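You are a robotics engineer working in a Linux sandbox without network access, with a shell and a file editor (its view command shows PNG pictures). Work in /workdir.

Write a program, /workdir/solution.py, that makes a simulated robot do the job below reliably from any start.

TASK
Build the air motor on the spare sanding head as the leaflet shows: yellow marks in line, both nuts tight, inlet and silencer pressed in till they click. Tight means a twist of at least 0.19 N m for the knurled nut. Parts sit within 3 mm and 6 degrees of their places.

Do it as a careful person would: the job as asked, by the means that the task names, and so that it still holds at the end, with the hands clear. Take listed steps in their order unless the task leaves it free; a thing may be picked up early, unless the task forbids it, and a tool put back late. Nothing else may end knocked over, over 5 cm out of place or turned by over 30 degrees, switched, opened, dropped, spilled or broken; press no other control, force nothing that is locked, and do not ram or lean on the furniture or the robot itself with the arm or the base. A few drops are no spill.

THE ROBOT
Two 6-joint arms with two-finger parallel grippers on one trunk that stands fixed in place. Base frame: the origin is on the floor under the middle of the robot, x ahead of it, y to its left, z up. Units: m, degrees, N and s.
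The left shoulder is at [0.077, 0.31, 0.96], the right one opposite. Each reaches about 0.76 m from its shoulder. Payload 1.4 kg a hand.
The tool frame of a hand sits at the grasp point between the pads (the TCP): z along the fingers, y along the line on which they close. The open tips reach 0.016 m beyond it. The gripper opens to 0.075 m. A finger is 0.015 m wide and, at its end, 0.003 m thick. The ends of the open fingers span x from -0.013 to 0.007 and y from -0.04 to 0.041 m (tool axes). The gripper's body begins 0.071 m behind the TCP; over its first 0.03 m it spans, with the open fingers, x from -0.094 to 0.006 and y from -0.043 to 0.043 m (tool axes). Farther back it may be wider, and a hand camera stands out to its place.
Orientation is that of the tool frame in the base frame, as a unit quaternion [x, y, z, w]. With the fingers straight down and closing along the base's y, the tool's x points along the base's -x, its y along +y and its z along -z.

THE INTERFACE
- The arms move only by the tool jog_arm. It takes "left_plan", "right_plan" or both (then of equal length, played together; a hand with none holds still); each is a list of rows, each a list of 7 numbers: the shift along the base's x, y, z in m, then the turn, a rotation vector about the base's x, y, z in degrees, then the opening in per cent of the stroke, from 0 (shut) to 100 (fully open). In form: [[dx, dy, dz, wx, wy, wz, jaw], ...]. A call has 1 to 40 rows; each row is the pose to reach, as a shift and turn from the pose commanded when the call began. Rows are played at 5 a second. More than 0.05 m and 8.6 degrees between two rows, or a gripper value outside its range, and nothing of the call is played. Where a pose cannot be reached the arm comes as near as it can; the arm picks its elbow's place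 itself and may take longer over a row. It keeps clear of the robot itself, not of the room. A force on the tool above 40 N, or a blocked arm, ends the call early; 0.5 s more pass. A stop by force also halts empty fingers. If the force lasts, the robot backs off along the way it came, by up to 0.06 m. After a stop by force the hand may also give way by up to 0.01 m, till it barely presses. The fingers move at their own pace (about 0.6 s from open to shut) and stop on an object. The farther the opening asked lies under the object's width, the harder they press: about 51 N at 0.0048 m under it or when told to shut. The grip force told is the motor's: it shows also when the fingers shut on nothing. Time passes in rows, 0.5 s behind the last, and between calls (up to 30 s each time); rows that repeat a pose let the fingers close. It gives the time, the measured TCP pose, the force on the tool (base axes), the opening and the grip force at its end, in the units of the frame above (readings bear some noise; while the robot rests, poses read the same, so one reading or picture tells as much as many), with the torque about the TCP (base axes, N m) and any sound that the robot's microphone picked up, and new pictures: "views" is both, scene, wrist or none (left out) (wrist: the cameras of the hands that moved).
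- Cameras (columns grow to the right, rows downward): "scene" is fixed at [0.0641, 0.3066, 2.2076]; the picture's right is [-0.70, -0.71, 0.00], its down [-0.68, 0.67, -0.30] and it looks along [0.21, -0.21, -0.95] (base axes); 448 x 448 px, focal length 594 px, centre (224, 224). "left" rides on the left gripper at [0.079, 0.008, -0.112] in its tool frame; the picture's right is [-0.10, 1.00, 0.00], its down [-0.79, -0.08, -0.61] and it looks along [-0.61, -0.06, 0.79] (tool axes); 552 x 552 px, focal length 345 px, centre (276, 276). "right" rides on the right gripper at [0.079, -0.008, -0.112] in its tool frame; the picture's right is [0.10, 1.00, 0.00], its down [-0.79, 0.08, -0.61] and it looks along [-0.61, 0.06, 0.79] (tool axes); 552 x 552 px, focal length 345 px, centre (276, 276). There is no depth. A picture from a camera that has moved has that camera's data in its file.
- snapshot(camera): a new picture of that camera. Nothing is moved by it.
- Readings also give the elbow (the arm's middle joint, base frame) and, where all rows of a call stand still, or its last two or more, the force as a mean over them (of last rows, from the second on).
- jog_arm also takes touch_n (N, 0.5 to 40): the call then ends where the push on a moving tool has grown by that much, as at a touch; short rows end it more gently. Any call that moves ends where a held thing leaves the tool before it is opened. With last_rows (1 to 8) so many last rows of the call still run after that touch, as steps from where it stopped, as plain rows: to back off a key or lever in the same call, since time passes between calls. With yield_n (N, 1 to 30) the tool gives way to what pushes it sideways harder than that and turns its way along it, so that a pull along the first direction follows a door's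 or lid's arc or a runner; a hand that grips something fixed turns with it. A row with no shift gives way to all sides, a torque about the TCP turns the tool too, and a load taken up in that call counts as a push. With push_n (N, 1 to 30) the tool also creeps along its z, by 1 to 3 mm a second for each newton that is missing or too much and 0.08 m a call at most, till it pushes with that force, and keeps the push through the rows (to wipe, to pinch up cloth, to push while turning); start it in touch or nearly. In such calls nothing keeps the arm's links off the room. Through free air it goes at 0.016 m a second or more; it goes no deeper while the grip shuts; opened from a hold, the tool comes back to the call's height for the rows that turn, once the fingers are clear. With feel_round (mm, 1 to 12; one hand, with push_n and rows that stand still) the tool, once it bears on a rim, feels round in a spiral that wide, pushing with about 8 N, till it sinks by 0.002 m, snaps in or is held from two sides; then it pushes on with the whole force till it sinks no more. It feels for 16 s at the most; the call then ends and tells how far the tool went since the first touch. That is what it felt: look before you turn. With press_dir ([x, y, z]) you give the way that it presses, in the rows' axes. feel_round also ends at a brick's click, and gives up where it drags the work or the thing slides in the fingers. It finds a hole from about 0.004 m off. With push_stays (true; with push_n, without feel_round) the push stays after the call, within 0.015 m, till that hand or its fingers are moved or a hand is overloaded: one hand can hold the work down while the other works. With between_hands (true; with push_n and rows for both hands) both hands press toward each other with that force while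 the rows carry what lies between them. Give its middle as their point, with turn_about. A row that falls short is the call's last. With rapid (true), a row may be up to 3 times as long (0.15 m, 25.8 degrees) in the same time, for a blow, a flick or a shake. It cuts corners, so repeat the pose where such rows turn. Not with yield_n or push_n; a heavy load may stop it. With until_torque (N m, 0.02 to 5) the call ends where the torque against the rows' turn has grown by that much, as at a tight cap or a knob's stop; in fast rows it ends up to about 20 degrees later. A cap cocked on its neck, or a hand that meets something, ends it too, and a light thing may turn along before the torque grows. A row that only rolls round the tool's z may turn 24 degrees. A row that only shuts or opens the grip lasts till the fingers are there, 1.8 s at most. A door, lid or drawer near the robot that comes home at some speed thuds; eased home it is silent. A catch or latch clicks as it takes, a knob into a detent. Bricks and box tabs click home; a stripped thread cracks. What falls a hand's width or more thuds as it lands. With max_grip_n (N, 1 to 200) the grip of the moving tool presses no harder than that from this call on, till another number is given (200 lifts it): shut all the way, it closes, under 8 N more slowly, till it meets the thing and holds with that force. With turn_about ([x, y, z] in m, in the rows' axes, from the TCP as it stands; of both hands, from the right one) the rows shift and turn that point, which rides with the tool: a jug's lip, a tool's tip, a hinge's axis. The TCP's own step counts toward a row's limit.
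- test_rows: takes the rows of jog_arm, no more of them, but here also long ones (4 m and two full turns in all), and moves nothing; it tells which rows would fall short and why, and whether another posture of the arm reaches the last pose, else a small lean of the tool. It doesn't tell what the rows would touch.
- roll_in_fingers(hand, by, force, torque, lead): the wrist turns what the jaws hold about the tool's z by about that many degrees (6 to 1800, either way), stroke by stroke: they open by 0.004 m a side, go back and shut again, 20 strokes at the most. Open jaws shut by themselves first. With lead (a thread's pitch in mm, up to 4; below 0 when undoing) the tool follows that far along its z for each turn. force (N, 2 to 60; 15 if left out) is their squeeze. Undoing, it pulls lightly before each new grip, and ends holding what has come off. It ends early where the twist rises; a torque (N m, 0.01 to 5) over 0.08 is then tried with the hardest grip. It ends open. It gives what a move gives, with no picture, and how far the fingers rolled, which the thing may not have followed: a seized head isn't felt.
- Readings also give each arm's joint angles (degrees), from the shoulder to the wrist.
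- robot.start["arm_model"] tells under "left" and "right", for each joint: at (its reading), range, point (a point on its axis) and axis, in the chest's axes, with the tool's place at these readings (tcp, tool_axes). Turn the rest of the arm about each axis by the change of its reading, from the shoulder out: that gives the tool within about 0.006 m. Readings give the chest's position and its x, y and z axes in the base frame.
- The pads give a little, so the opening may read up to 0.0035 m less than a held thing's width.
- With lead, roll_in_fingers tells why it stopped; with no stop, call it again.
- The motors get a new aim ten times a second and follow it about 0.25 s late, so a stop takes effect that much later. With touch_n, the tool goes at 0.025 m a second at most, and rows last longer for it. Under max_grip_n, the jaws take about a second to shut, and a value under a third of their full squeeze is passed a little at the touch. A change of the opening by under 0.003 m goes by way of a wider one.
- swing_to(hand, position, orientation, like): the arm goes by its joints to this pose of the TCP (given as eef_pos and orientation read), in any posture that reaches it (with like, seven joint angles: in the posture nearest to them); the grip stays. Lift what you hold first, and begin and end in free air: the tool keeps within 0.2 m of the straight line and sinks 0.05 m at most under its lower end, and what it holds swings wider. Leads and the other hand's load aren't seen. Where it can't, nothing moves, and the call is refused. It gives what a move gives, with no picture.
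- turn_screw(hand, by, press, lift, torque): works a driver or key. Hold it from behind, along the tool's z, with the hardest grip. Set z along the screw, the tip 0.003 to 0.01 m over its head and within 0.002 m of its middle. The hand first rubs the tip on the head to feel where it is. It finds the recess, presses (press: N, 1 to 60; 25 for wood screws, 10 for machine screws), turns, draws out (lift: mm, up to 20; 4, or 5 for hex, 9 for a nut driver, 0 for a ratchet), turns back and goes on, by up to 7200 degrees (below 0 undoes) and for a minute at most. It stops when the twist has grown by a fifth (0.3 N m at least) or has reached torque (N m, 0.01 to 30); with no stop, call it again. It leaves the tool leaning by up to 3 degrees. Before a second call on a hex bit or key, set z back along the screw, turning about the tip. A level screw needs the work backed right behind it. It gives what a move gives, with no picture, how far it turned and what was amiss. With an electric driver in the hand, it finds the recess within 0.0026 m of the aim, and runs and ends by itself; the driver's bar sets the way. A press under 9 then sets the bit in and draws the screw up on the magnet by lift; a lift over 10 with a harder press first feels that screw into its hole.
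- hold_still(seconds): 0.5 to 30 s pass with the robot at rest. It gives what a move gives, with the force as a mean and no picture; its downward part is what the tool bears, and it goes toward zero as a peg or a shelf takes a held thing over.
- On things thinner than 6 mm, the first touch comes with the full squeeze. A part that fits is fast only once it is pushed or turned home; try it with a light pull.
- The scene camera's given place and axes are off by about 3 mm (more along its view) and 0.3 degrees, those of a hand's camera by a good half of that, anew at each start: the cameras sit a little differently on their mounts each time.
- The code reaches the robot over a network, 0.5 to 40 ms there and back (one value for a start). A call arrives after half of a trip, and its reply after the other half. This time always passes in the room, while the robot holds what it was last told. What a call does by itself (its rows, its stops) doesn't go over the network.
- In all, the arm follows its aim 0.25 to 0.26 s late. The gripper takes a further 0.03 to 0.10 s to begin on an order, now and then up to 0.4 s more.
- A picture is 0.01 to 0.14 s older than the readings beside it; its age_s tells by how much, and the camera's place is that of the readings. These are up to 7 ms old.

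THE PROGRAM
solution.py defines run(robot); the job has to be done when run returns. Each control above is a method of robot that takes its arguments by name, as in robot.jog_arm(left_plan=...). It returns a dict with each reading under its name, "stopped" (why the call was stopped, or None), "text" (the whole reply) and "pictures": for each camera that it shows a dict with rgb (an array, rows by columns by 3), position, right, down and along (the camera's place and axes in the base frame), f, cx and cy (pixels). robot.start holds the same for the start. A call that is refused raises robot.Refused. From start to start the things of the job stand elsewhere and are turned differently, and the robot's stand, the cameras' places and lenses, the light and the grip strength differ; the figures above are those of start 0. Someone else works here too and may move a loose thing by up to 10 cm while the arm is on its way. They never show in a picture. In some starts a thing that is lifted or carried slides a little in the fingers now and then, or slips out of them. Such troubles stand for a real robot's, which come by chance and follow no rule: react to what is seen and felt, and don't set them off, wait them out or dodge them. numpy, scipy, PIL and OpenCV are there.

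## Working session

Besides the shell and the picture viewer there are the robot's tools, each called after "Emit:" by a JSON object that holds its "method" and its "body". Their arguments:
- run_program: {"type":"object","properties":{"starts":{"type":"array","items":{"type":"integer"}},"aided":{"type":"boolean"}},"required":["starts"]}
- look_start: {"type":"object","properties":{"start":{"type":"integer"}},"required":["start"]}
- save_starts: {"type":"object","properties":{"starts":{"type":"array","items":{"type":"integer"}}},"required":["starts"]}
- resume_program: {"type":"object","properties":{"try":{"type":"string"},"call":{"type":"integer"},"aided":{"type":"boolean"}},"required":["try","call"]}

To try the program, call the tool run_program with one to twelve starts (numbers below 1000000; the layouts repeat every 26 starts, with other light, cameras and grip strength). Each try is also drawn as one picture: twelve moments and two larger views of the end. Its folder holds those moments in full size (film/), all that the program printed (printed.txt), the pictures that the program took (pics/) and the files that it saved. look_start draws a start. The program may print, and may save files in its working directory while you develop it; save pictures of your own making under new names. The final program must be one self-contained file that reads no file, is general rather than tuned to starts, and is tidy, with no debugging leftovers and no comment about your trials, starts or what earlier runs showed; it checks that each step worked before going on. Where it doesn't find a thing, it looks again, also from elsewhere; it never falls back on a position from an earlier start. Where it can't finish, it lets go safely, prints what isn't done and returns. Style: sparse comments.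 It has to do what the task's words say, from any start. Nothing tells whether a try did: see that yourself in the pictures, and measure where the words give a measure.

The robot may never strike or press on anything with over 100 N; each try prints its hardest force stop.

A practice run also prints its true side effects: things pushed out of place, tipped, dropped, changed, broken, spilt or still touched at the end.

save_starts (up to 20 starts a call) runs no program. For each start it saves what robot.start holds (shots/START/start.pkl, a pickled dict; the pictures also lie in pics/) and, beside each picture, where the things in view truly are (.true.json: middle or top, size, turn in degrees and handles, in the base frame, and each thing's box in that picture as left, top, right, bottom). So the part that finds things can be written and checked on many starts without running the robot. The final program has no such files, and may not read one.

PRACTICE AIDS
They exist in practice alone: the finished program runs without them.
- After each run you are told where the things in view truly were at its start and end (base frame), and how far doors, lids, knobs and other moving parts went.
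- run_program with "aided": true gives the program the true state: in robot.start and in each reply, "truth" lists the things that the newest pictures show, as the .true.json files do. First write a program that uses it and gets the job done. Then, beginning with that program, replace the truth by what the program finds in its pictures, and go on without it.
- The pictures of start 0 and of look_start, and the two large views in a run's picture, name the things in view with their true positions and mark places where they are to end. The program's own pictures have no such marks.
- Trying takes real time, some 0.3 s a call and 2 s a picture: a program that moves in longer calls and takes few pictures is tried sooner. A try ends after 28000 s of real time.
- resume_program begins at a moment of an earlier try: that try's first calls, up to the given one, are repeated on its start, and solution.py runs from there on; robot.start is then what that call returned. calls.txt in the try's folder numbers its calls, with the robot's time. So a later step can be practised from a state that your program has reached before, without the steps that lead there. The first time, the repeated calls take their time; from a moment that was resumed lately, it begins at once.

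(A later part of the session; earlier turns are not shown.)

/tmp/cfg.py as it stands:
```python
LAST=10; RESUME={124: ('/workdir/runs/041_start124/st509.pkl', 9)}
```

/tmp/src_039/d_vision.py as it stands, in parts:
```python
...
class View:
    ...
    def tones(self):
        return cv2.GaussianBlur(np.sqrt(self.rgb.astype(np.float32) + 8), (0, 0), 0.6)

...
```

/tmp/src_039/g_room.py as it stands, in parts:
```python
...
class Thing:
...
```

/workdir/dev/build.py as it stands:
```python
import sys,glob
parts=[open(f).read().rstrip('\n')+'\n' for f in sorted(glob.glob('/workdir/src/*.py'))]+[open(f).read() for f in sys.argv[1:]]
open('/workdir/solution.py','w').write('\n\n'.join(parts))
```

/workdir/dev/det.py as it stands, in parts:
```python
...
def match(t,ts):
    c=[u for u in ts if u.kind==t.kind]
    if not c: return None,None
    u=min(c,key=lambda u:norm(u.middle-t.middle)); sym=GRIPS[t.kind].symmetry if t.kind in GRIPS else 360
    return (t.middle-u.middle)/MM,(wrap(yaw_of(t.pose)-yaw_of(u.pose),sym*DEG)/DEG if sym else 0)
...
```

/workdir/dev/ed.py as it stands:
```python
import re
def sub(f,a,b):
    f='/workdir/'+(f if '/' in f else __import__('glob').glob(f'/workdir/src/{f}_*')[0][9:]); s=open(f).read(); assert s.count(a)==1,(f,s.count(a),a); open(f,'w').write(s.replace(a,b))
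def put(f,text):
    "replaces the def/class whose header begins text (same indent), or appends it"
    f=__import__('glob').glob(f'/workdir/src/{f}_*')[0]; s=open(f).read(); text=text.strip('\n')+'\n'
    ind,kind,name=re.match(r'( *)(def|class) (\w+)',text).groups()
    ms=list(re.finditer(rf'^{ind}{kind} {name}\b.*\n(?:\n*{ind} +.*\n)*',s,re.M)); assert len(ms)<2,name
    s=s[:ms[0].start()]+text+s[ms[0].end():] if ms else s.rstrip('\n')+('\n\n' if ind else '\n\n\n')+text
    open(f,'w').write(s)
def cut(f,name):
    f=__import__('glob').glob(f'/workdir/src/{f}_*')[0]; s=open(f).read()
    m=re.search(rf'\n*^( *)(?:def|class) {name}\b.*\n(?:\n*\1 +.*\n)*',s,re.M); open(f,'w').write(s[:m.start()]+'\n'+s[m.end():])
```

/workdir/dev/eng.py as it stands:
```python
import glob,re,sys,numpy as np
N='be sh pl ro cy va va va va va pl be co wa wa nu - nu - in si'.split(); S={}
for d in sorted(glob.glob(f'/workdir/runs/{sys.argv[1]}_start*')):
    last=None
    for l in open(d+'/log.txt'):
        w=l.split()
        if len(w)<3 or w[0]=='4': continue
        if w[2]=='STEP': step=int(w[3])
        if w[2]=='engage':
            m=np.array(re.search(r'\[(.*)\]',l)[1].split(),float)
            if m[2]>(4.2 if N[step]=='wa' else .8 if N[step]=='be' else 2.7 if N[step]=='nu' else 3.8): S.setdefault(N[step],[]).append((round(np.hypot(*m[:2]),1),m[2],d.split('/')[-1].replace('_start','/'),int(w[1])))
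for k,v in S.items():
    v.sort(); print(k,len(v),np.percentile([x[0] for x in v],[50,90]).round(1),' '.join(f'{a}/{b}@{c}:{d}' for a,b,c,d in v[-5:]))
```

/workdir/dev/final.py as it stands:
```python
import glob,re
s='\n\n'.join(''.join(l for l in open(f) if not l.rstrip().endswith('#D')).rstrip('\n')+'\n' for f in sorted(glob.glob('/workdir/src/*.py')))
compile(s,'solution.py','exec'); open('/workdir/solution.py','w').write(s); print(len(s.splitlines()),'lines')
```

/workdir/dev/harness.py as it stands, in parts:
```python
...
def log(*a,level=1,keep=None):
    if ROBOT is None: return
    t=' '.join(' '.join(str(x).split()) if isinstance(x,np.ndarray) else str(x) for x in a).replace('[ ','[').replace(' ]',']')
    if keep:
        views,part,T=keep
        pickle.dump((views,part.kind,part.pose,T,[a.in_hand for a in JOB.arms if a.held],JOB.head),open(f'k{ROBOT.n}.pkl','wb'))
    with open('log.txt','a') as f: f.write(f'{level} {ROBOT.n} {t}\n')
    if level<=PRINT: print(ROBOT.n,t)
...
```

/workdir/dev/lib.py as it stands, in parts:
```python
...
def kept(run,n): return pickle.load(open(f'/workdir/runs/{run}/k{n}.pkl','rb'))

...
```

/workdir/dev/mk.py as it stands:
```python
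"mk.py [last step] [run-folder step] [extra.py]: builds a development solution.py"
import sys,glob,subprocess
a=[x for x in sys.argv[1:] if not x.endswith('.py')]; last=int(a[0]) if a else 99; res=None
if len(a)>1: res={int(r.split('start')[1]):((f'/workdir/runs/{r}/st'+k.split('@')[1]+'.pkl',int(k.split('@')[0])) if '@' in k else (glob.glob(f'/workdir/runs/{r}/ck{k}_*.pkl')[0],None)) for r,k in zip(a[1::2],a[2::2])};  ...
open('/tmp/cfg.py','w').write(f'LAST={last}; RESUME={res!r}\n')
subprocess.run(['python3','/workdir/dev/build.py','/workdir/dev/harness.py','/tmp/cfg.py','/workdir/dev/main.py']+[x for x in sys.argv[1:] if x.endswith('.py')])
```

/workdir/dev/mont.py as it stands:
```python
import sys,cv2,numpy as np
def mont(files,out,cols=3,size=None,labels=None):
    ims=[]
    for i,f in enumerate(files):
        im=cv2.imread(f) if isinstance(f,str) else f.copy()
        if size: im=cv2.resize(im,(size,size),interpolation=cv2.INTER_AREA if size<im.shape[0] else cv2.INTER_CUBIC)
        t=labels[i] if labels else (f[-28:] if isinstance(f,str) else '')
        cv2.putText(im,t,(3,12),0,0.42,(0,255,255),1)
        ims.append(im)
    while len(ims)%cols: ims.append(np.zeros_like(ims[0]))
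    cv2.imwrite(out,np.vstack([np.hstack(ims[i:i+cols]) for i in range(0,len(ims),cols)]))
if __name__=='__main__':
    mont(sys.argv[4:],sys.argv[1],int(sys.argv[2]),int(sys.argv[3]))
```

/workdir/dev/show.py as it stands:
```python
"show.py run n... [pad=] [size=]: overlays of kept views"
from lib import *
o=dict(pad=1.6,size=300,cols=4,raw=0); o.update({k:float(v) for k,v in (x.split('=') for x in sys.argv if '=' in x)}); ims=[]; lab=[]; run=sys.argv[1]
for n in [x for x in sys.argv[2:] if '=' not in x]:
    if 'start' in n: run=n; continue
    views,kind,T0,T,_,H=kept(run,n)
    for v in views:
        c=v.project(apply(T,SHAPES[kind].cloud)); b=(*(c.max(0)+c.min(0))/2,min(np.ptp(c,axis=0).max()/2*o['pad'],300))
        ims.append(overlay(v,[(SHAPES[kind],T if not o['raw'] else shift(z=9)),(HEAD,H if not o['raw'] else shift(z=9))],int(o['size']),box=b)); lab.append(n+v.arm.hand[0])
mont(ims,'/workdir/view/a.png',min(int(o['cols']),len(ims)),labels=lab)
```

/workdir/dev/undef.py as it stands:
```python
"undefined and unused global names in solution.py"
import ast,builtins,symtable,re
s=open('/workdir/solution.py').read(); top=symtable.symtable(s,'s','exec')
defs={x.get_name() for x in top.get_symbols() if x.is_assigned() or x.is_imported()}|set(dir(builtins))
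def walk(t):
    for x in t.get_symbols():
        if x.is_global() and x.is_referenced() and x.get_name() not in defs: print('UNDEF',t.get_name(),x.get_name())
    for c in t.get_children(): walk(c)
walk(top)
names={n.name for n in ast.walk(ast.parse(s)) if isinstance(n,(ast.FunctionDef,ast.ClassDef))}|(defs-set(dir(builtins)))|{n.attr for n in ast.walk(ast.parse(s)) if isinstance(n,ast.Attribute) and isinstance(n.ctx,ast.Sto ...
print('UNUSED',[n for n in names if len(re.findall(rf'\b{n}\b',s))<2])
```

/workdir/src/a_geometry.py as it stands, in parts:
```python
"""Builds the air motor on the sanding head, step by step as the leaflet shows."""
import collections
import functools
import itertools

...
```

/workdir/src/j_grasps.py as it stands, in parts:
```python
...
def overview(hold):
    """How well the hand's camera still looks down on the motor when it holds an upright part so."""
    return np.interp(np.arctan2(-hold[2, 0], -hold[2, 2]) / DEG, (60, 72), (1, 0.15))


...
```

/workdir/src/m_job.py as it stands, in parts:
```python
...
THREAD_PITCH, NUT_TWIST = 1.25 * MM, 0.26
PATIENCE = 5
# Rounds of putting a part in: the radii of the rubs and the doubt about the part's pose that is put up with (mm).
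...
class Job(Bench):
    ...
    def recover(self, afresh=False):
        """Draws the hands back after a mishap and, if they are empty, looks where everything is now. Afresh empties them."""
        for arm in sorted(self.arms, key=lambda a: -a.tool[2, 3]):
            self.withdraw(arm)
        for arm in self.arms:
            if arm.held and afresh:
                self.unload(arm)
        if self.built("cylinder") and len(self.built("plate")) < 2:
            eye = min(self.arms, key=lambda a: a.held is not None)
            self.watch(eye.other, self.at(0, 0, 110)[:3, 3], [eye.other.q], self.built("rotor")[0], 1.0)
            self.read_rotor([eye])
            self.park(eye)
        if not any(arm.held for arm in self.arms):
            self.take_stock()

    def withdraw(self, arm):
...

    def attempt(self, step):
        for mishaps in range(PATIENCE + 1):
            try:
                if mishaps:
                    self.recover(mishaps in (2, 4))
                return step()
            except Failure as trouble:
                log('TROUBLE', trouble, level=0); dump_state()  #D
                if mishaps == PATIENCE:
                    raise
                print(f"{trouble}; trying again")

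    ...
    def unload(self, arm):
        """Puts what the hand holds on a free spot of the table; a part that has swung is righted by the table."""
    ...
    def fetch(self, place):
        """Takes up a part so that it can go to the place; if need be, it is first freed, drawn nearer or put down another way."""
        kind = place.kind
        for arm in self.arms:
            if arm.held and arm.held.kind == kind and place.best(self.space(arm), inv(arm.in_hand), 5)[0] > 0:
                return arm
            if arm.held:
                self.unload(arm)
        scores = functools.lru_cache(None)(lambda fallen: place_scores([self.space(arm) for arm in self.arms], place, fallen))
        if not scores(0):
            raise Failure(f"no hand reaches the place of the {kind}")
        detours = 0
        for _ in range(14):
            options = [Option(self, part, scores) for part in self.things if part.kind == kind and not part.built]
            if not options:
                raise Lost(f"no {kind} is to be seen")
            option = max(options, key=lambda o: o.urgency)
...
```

Emit:
{"method": "resume_program", "body": {"try": "041_start124", "call": 509, "aided": true}}

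```text
start 124: the program ran to its end; ended at 1015 s after 39 calls; force stops 0; side effects: none; picture: runs/042_start124/film.png
truly, at the start (base frame, m): ball bearing middle [0.297, -0.102, 0.744], turned 64.0 degrees; ball bearing middle [0.299, -0.011, 0.744], turned 40.0 degrees; motor shaft middle [0.568, 0.247, 0.781], turned -85.0 degrees; end plate middle [0.308, 0.243, 0.745], turned -12.0 degrees; end plate middle [0.292, -0.403, 0.745], turned 18.0 degrees; rotor middle [0.331, 0.098, 0.755], turned 108.0 degrees; motor cylinder middle [0.468, 0.109, 0.755], turned -158.0 degrees; vane middle [0.461, 0.287, 0.761], turned -85.0 degrees; vane middle [0.493, 0.29, 0.761], turned -85.0 degrees; vane middle [0.525, 0.292, 0.761], turned -85.0 degrees; vane middle [0.557, 0.295, 0.761], turned -85.0 degrees; vane middle [0.588, 0.297, 0.761], turned -85.0 degrees; motor cover middle [0.509, -0.303, 0.754], turned -90.0 degrees; washer middle [0.447, -0.402, 0.757], turned -94.0 degrees; washer middle [0.444, -0.445, 0.757], turned -94.0 degrees; knurled nut middle [0.275, -0.292, 0.749], turned 141.0 degrees
truly, at the end (base frame, m): ball bearing middle [0.299, -0.011, 0.744], turned 40.0 degrees; motor shaft middle [0.439, -0.102, 0.833], turned -120.0 degrees; end plate middle [0.308, 0.243, 0.745], turned -12.0 degrees; end plate middle [0.44, -0.102, 0.815], turned -90.0 degrees; rotor middle [0.439, -0.102, 0.835], turned 68.0 degrees; motor cylinder middle [0.44, -0.102, 0.835], turned -90.0 degrees; vane middle [0.525, 0.08, 0.741], turned 91.0 degrees; motor cover middle [0.509, -0.303, 0.754], turned -90.0 degrees; washer middle [0.447, -0.402, 0.757], turned -94.0 degrees; washer middle [0.444, -0.445, 0.757], turned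 -94.0 degrees; knurled nut middle [0.275, -0.292, 0.749], turned 141.0 degrees; knurled nut middle [0.338, -0.481, 0.749], turned -45.0 degrees; air inlet middle [0.429, -0.232, 0.762], turned -104.0 degrees; silencer middle [0.435, -0.545, 0.764], turned -168.0 degrees; vane block middle [0.519, 0.275, 0.754], turned -87.0 degrees; parts board middle [0.513, -0.429, 0.75], turned -94.0 degrees
real 60 cpu 24 calls 548
```

```bash
cd /workdir/dev; ./lg 042_start124 500 600 2 | cut -c1-150;  ./lg 041_start124 510 514 2 | cut -c1-150; ls ../runs/042_start124; cat ../runs/042_start124/printed.txt
```

```text
513 mate [.1 .7 0 0 -.1 -1.1] .83 197
513 rotor -3 [1. 1. 1. 1. .45] [.01 0 0 0 .01]
548 STOCK missing [] [('inlet', .79, 90)]
548 STEP 9 60 1015.2
513 mate [.1 .7 0 0 -.1 -1.] .81 197
513 rotor -3 [1. 1. 1. 1. .14] [.01 0 0 0 .01]
calls.txt
ck10_548.pkl
ck9_548.pkl
film
film.png
k513.pkl
log.txt
pics
printed.txt
solution.py
survey548.pkl
trace.pkl
truth.pkl
real 60 cpu 24 calls 548
```

```bash
cd /workdir/dev; sed -n '/^def brown_shares/,$p' ../src/i_locate.py; grep -n "^def redness" -A6 ../src/d_vision.py; grep -h " rotor -\?[0-9]* \[" ../runs/03[579]*/log.txt | sed 's/.*rotor -\?[0-9]* \[\([^]]*\)\].*/\1/' | tr ' ' '\n' | grep . | awk '{h[int($1*10)]++} END{for(i=0;i<=10;i++) printf "%d:%d ",i,h[i]; print ""}'; python3 show.py 042_start124 513 041_start124 513 502 raw=1 pad=1.3 size=400
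```

```text
def brown_shares(views, rotor, expected):
    """How brown (0 to 1) the rotor's top is along each slot and between the slots; where it is hardly seen, as expected."""
    turns = [slot @ rot_z(a * DEG) for slot in slots_of(rotor) for a in (-4, 0, 4, 26, 36, 46)]
    points = np.array([apply(T, box(np.arange(12.5, 19), (0,), (29.8,))) for T in turns])
    total, weights = 0.1 * np.column_stack([expected, np.zeros(5)]), 0.1
    for view in views:
        seen = view.shows(points.reshape(-1, 3)).reshape(points.shape[:2])
        tones = sample(view.tones, view.project(points))
        warmth = (2 * np.log(tones[..., 0] / tones[..., 2]) * seen).sum(1) / np.maximum(seen.sum(1), 1)
        if seen.mean() > 0.3:
            brown = np.clip((warmth - np.percentile(warmth[seen.any(1)], 30)) / 0.5, 0, 1) * seen.any(1)
            sight = view.camera[:3, 3] - points.mean((0, 1))
            weight = (0.2 * sight[2] / norm(sight) ** 2) ** 2 * seen.reshape(5, 2, -1).mean(2) ** 2
            total, weights = total + weight * brown.reshape(5, 2, 3).max(2), weights + weight
    return (total / weights).T
14:def redness(tones):
15-    return np.clip((2 * np.log(tones[..., 0] / tones[..., 1]) - 0.02) / 0.12, 0, 1)
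16-
17-
18-def change(difference, inner, tint):
19-    """How strong an edge is; the edge of a tinted thing counts only if that tint lies inside it."""
20-    return norm(difference) if tint is None else redness(inner) * np.sqrt(norm(difference) * np.maximum(2 * difference @ tint, 0))
0:327 1:49 2:12 3:4 4:0 5:2 6:5 7:10 8:30 9:300 10:306 
```

View /workdir/view/a.png

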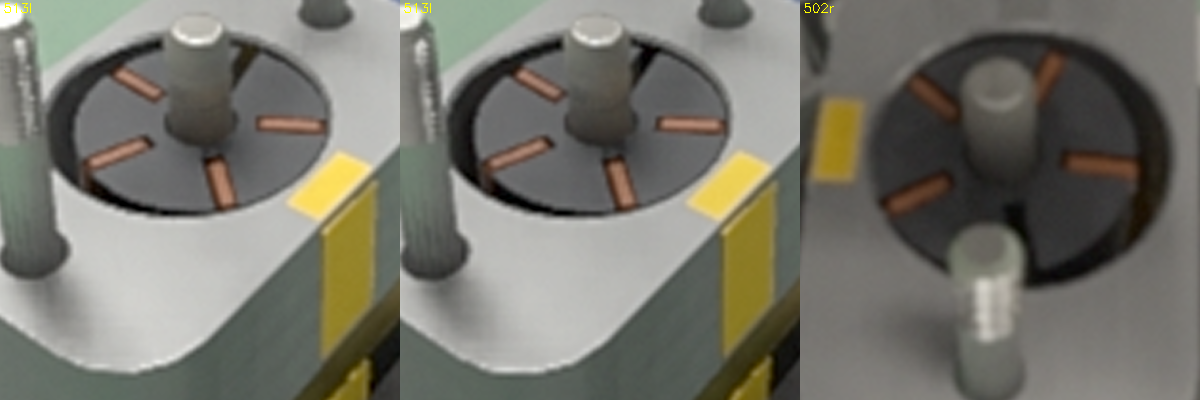

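```bash
cd /workdir/dev; cat > t.py <<'E'
from lib import *
import inspect,re,lib
src=open('/workdir/src/i_locate.py').read(); src=src[src.index('def brown_shares'):]
def variant(a,b):
    g=dict(vars(lib)); exec(src.replace('tones[..., 0] / tones[..., 2]',a).replace('/ 0.5,',f'/ {b},'),g); return g['brown_shares']
V=[variant('tones[..., 0] / tones[..., 2]',.5),variant('tones[..., 0] / tones[..., 1]',.3)]
R=[]
for f in sorted(glob.glob('/workdir/runs/03[79]*/log.txt')+glob.glob('/workdir/runs/04[12]*/log.txt')):
    run=f.split('/')[-2]
    for l in open(f):
        m=re.match(r'1 (\d+) +rotor -?\d+ \[([^]]*)\]',l)
        if m:
            try: views,kind,T0,T,_,H=kept(run,m[1])
            except Exception: continue
            if kind!='rotor': continue
            old=np.array(m[2].split(),float)
            o=[v(views,Thing('rotor',T),old>.48) for v in V]
            R+=[(run[2:],m[1],old[i],o[0][0][i],o[1][0][i],o[0][1][i],o[1][1][i]) for i in range(5)]
A=np.array([r[2:] for r in R])
for k in (1,2,3,4): print(np.histogram(A[:,k],np.linspace(0,1.0001,11))[0])
for r in R:
    if .27<r[3]<.7 or .27<r[4]<.7: print(r[:2],np.round(r[2:5],2))
E
python3 t.py
```

```text
[212  34   5   0   1   0   1   4  13 400]
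[237  14   1   0   0   0   1   2  11 404]
[619  50   1   0   0   0   0   0   0   0]
[664   4   2   0   0   0   0   0   0   0]
('7_start79', '264') [0.27 0.27 0.17]
('9_start117', '293') [0.64 0.64 0.64]
('2_start124', '513') [0.45 0.45 0.21]
```

```bash
cd /workdir/dev; python3 - <<'E'
from ed import *
sub('i','tones[..., 0] / tones[..., 2]','tones[..., 0] / tones[..., 1]'); sub('i','30)) / 0.5, 0, 1)','30)) / 0.3, 0, 1)')
E
python3 mk.py 10 041_start124 9@509
```

```text
('/workdir/runs/041_start124/st509.pkl', 9)
```

Emit:
{"method": "resume_program", "body": {"try": "041_start124", "call": 509, "aided": true}}

```text
start 124: the program ran to its end; ended at 1476 s after 255 calls; force stops 0; side effects: none; picture: runs/043_start124/film.png
truly, at the start (base frame, m): ball bearing middle [0.297, -0.102, 0.744], turned 64.0 degrees; ball bearing middle [0.299, -0.011, 0.744], turned 40.0 degrees; motor shaft middle [0.568, 0.247, 0.781], turned -85.0 degrees; end plate middle [0.308, 0.243, 0.745], turned -12.0 degrees; end plate middle [0.292, -0.403, 0.745], turned 18.0 degrees; rotor middle [0.331, 0.098, 0.755], turned 108.0 degrees; motor cylinder middle [0.468, 0.109, 0.755], turned -158.0 degrees; vane middle [0.461, 0.287, 0.761], turned -85.0 degrees; vane middle [0.493, 0.29, 0.761], turned -85.0 degrees; vane middle [0.525, 0.292, 0.761], turned -85.0 degrees; vane middle [0.557, 0.295, 0.761], turned -85.0 degrees; vane middle [0.588, 0.297, 0.761], turned -85.0 degrees; motor cover middle [0.509, -0.303, 0.754], turned -90.0 degrees; washer middle [0.447, -0.402, 0.757], turned -94.0 degrees; washer middle [0.444, -0.445, 0.757], turned -94.0 degrees; knurled nut middle [0.275, -0.292, 0.749], turned 141.0 degrees
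truly, at the end (base frame, m): ball bearing middle [0.299, -0.011, 0.744], turned 40.0 degrees; motor shaft middle [0.44, -0.101, 0.833], turned -122.0 degrees; end plate middle [0.308, 0.243, 0.745], turned -12.0 degrees; end plate middle [0.44, -0.101, 0.815], turned -90.0 degrees; rotor middle [0.44, -0.101, 0.835], turned 82.0 degrees; motor cylinder middle [0.44, -0.101, 0.835], turned -90.0 degrees; vane middle [0.43, -0.111, 0.835], turned -133.0 degrees; vane middle [0.449, -0.116, 0.835], turned 118.0 degrees; motor cover middle [0.509, -0.303, 0.754], turned -90.0 degrees; washer middle [0.447, -0.402, 0.757], turned -94.0 degrees; washer middle [0.444, -0.445, 0.757], turned -94.0 degrees; knurled nut middle [0.275, -0.292, 0.749], turned 141.0 degrees; knurled nut middle [0.338, -0.481, 0.749], turned -45.0 degrees; air inlet middle [0.429, -0.232, 0.762], turned -104.0 degrees; silencer middle [0.435, -0.545, 0.764], turned -168.0 degrees; parts board middle [0.513, -0.429, 0.75], turned -94.0 degrees
the vane did not go in; trying again
the vane is not where it was; trying again
real 679 cpu 82 calls 764
```

```bash
cd /workdir/dev; ./lg 043_start124 500 800 2 | grep -v " land\| mate\|pick miss" | cut -c1-110 | head -50
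```

```text
513 rotor -3 [1. 1. 1. 1. 0] [.01 .01 0 .01 .01]
548 STOCK missing [] [('vane', 1.04, 90), ('inlet', .78, 90)]
548 STEP 9 63 1015.2
548 DETOUR vane [.508 .08 .741] [.42 .07] 90 left .33
550 relocate vane [.1 .3 1.7 0 0 0] .86 65
552 relocate vane [-.9 .1 1. .1 0 .2] .85 65
554 relocate vane [-.8 .1 .4 0 0 -.2] .85 65
556 touch -1.7 [.84 -.03 -.55]
557 width 10.0 -.2 32.8
564 relocate vane [-.7 0 2.4 0 0 -.1] .86 65
565 FETCH vane [.419 .069 .744] left .97 pitch -30
567 relocate vane [-.8 .7 -.7 0 0 -.1] .98 64
569 relocate vane [.6 -.3 -.2 0 0 -.4] .98 64
571 relocate vane [-.1 -.2 -.3 0 0 .2] .98 64
573 touch 1.2 [.01 -.05 -1.]
574 width 9.6 -.4 39.8
581 held [-.5 .4 2.1 0 -2.9 .6] .75 79
581 engage [-1.3 -1.6 -6.5 -1.1 2.6 -.3] .4
585 held [-.6 0 2.2 .2 -.7 .1] .65 93
585 engage [-2.4 .3 .6 -.5 .5 -6.] .4
589 held [-1. -.3 2.2 .4 -2.2 -.3] .46 69
589 engage [-1.6 -1.5 1.2 -.1 2.1 2.5] 3.2
596 held [.1 .1 -.7 .3 -2.5 -.1] .59 69
596 engage [1.6 -.7 -10.2 -.7 2.5 -1.4] 1.2
602 held [.2 0 -.1 .2 .6 0] .52 64
602 engage [2.3 -1.4 1.1 -.4 -.9 2.1] 1.6
608 held [.6 0 -1.2 .2 -.1 0] .68 62
608 engage [2.1 -.1 .6 .1 -.2 0] 1.1
614 held [.1 0 -.1 .1 .5 -.2] .7 84
614 engage [-.5 -.4 .7 0 -.6 .4] .5
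619 held [0 0 0 .1 0 0] .63 62
619 engage [2.3 -1.1 .5 -.5 -.7 -.1] .9
627 held [-.8 -.1 .9 .2 -4.2 -.2] .57 68
627 engage [.2 .3 -11.8 -.7 4.1 -.2] 1.0
634 held [.6 0 -1. 0 1.2 -.1] .77 48
634 engage [4.2 3.1 .7 1.2 -.5 1.4] 1.3
640 held [.2 0 -.2 0 .5 0] .63 61
640 engage [3.3 .3 1. .8 -.2 .8] .8
646 held [0 .1 0 -.1 .4 .1] .7 64
646 engage [.4 -.9 1. .8 -.1 -5.1] .7
652 held [.1 0 -.2 0 .4 0] .83 41
652 engage [6. 1.2 1. -.2 -1.3 7.5] .9
658 held [-.1 -.1 .3 -.1 -.2 .1] .55 67
658 engage [1.6 -1.7 1. 1.1 2.1 -1.6] 1.4
660 TROUBLE the vane did not go in
667 rotor -3 [1. 1. 1. 1. .1] [.02 .03 0 .06 .03]
674 relocate vane [-5.2 1.1 -.6 0 0 .5] .39 65
674 TROUBLE the vane is not where it was
678 rotor -2 [1. 1. 1. 1. .03] [.01 .01 .01 0 0]
713 STOCK missing [] [('vane', 1.04, 90), ('inlet', .86, 90)]
```

```bash
cd /workdir/dev; ./lg 043_start124 713 800 1 | grep -v " land\| mate\|pick miss" | cut -c1-110 | head -20; python3 eng.py 039; python3 show.py 043_start124 585 614 646 640 pad=2.0 size=300 cols=4
```

```text
713 STOCK missing [] [('vane', 1.04, 90), ('inlet', .86, 90)]
713 DETOUR vane [.424 .079 .741] [.42 .07] 90 left .35
722 touch -2.4 [.61 -.03 -.79]
723 width 9.8 .5 40.4
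731 FETCH vane [.416 .068 .743] left 1.04 pitch 25
739 touch -2.9 [-.61 -.56 -.56]
740 width 9.7 -.2 33.8
746 engage [-2.3 -2. -12.8 -.5 4. 5.6] .5
752 engage [.8 -.7 12.7 1.9 -.1 .3] .7
752 turn rotor -74 0
762 inspect [1.1 0 2.2 0 2.4 .1] .57 30
764 rotor 9 [.96 .83 1. .96 1.] [.05 0 0 .01 .03]
be 25 [0.6 1.6] 1.5/4.9@039/108:413 1.5/5.7@039/128:542 1.7/4.5@039/132:454 1.8/1.4@039/119:472 2.1/5.1@039/119:476
sh 12 [0.8 1.2] 0.9/7.9@039/119:107 0.9/9.8@039/126:107 1.0/8.4@039/108:112 1.2/6.6@039/117:105 1.2/8.0@039/123:108
pl 22 [0.6 0.8] 0.7/10.8@039/119:130 0.8/10.1@039/128:375 0.8/14.3@039/108:389 1.5/10.7@039/108:139 5.6/4.4@039/132:148
ro 12 [1.1 2.2] 1.2/9.8@039/120:238 1.4/9.9@039/119:157 2.2/8.9@039/124:182 2.2/11.2@039/123:155 3.8/9.1@039/131:153
cy 11 [0.6 0.9] 0.6/9.4@039/131:189 0.6/9.7@039/123:190 0.6/9.9@039/119:230 0.9/10.0@039/108:207 0.9/11.2@039/120:274
va 52 [1.7 2. ] 2.0/13.6@039/108:332 2.1/12.2@039/118:451 2.1/16.0@039/124:262 2.3/9.6@039/124:333 2.8/16.9@039/124:305
co 10 [0.8 1. ] 0.9/9.1@039/121:419 0.9/12.2@039/120:532 0.9/16.8@039/118:670 1.0/8.2@039/123:532 1.2/11.9@039/108:439
wa 20 [0.6 2.7] 1.7/6.3@039/132:558 1.8/5.8@039/119:525 2.6/7.6@039/128:637 3.5/5.5@039/132:536 3.6/6.6@039/128:614
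nu 20 [0.4 0.9] 0.6/5.7@039/118:903 0.6/5.8@039/123:621 0.9/4.6@039/120:750 0.9/5.5@039/121:631 1.9/4.9@039/131:485
in 10 [0.8 1.1] 0.8/6.7@039/132:907 0.9/7.7@039/119:858 1.0/4.8@039/108:864 1.1/6.4@039/117:720 1.5/7.2@039/131:777
si 10 [0.4 0.6] 0.5/7.4@039/121:792 0.5/8.2@039/128:959 0.5/9.2@039/118:1168 0.6/7.6@039/120:922 0.6/8.2@039/119:890
```

View /workdir/view/a.png

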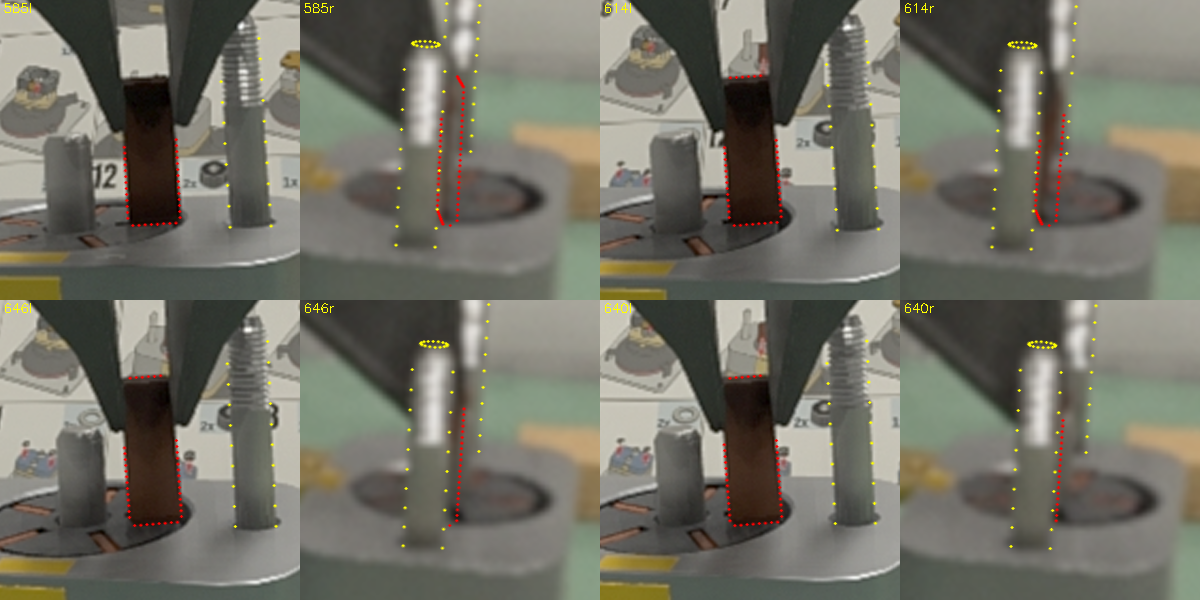

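```bash
cd /workdir/dev; python3 - <<'E'
from ed import *
sub('j','(60, 72), (1, 0.15)','(53, 68), (1, 0.15)')
sub('m','''            if arm.held and afresh:
                self.unload(arm)
''','''            if afresh:
                self.empty(arm)
''')
sub('m','''                if arm.held:
                    self.unload(arm)
            except''','''                self.empty(arm)
            except''')
sub('m','''    def attempt(self''','''    def empty(self, arm):
        if arm.held:
            with contextlib.suppress(Lost):
                self.unload(arm)
            self.withdraw(arm)

    def attempt(self''')
sub('m','PATIENCE = 5','PATIENCE = 7'); sub('m','mishaps in (2, 4)','mishaps % 2 == 0')
sub('a','import collections\n','import collections\nimport contextlib\n')
E
python3 final.py; python3 undef.py; python3 mk.py 21; df -h /workdir | tail -1; du -sh ../runs
```

```text
2647 lines
UNUSED ['run']
/dev/vda        252G   34G   48G  42% /
33G	../runs
```

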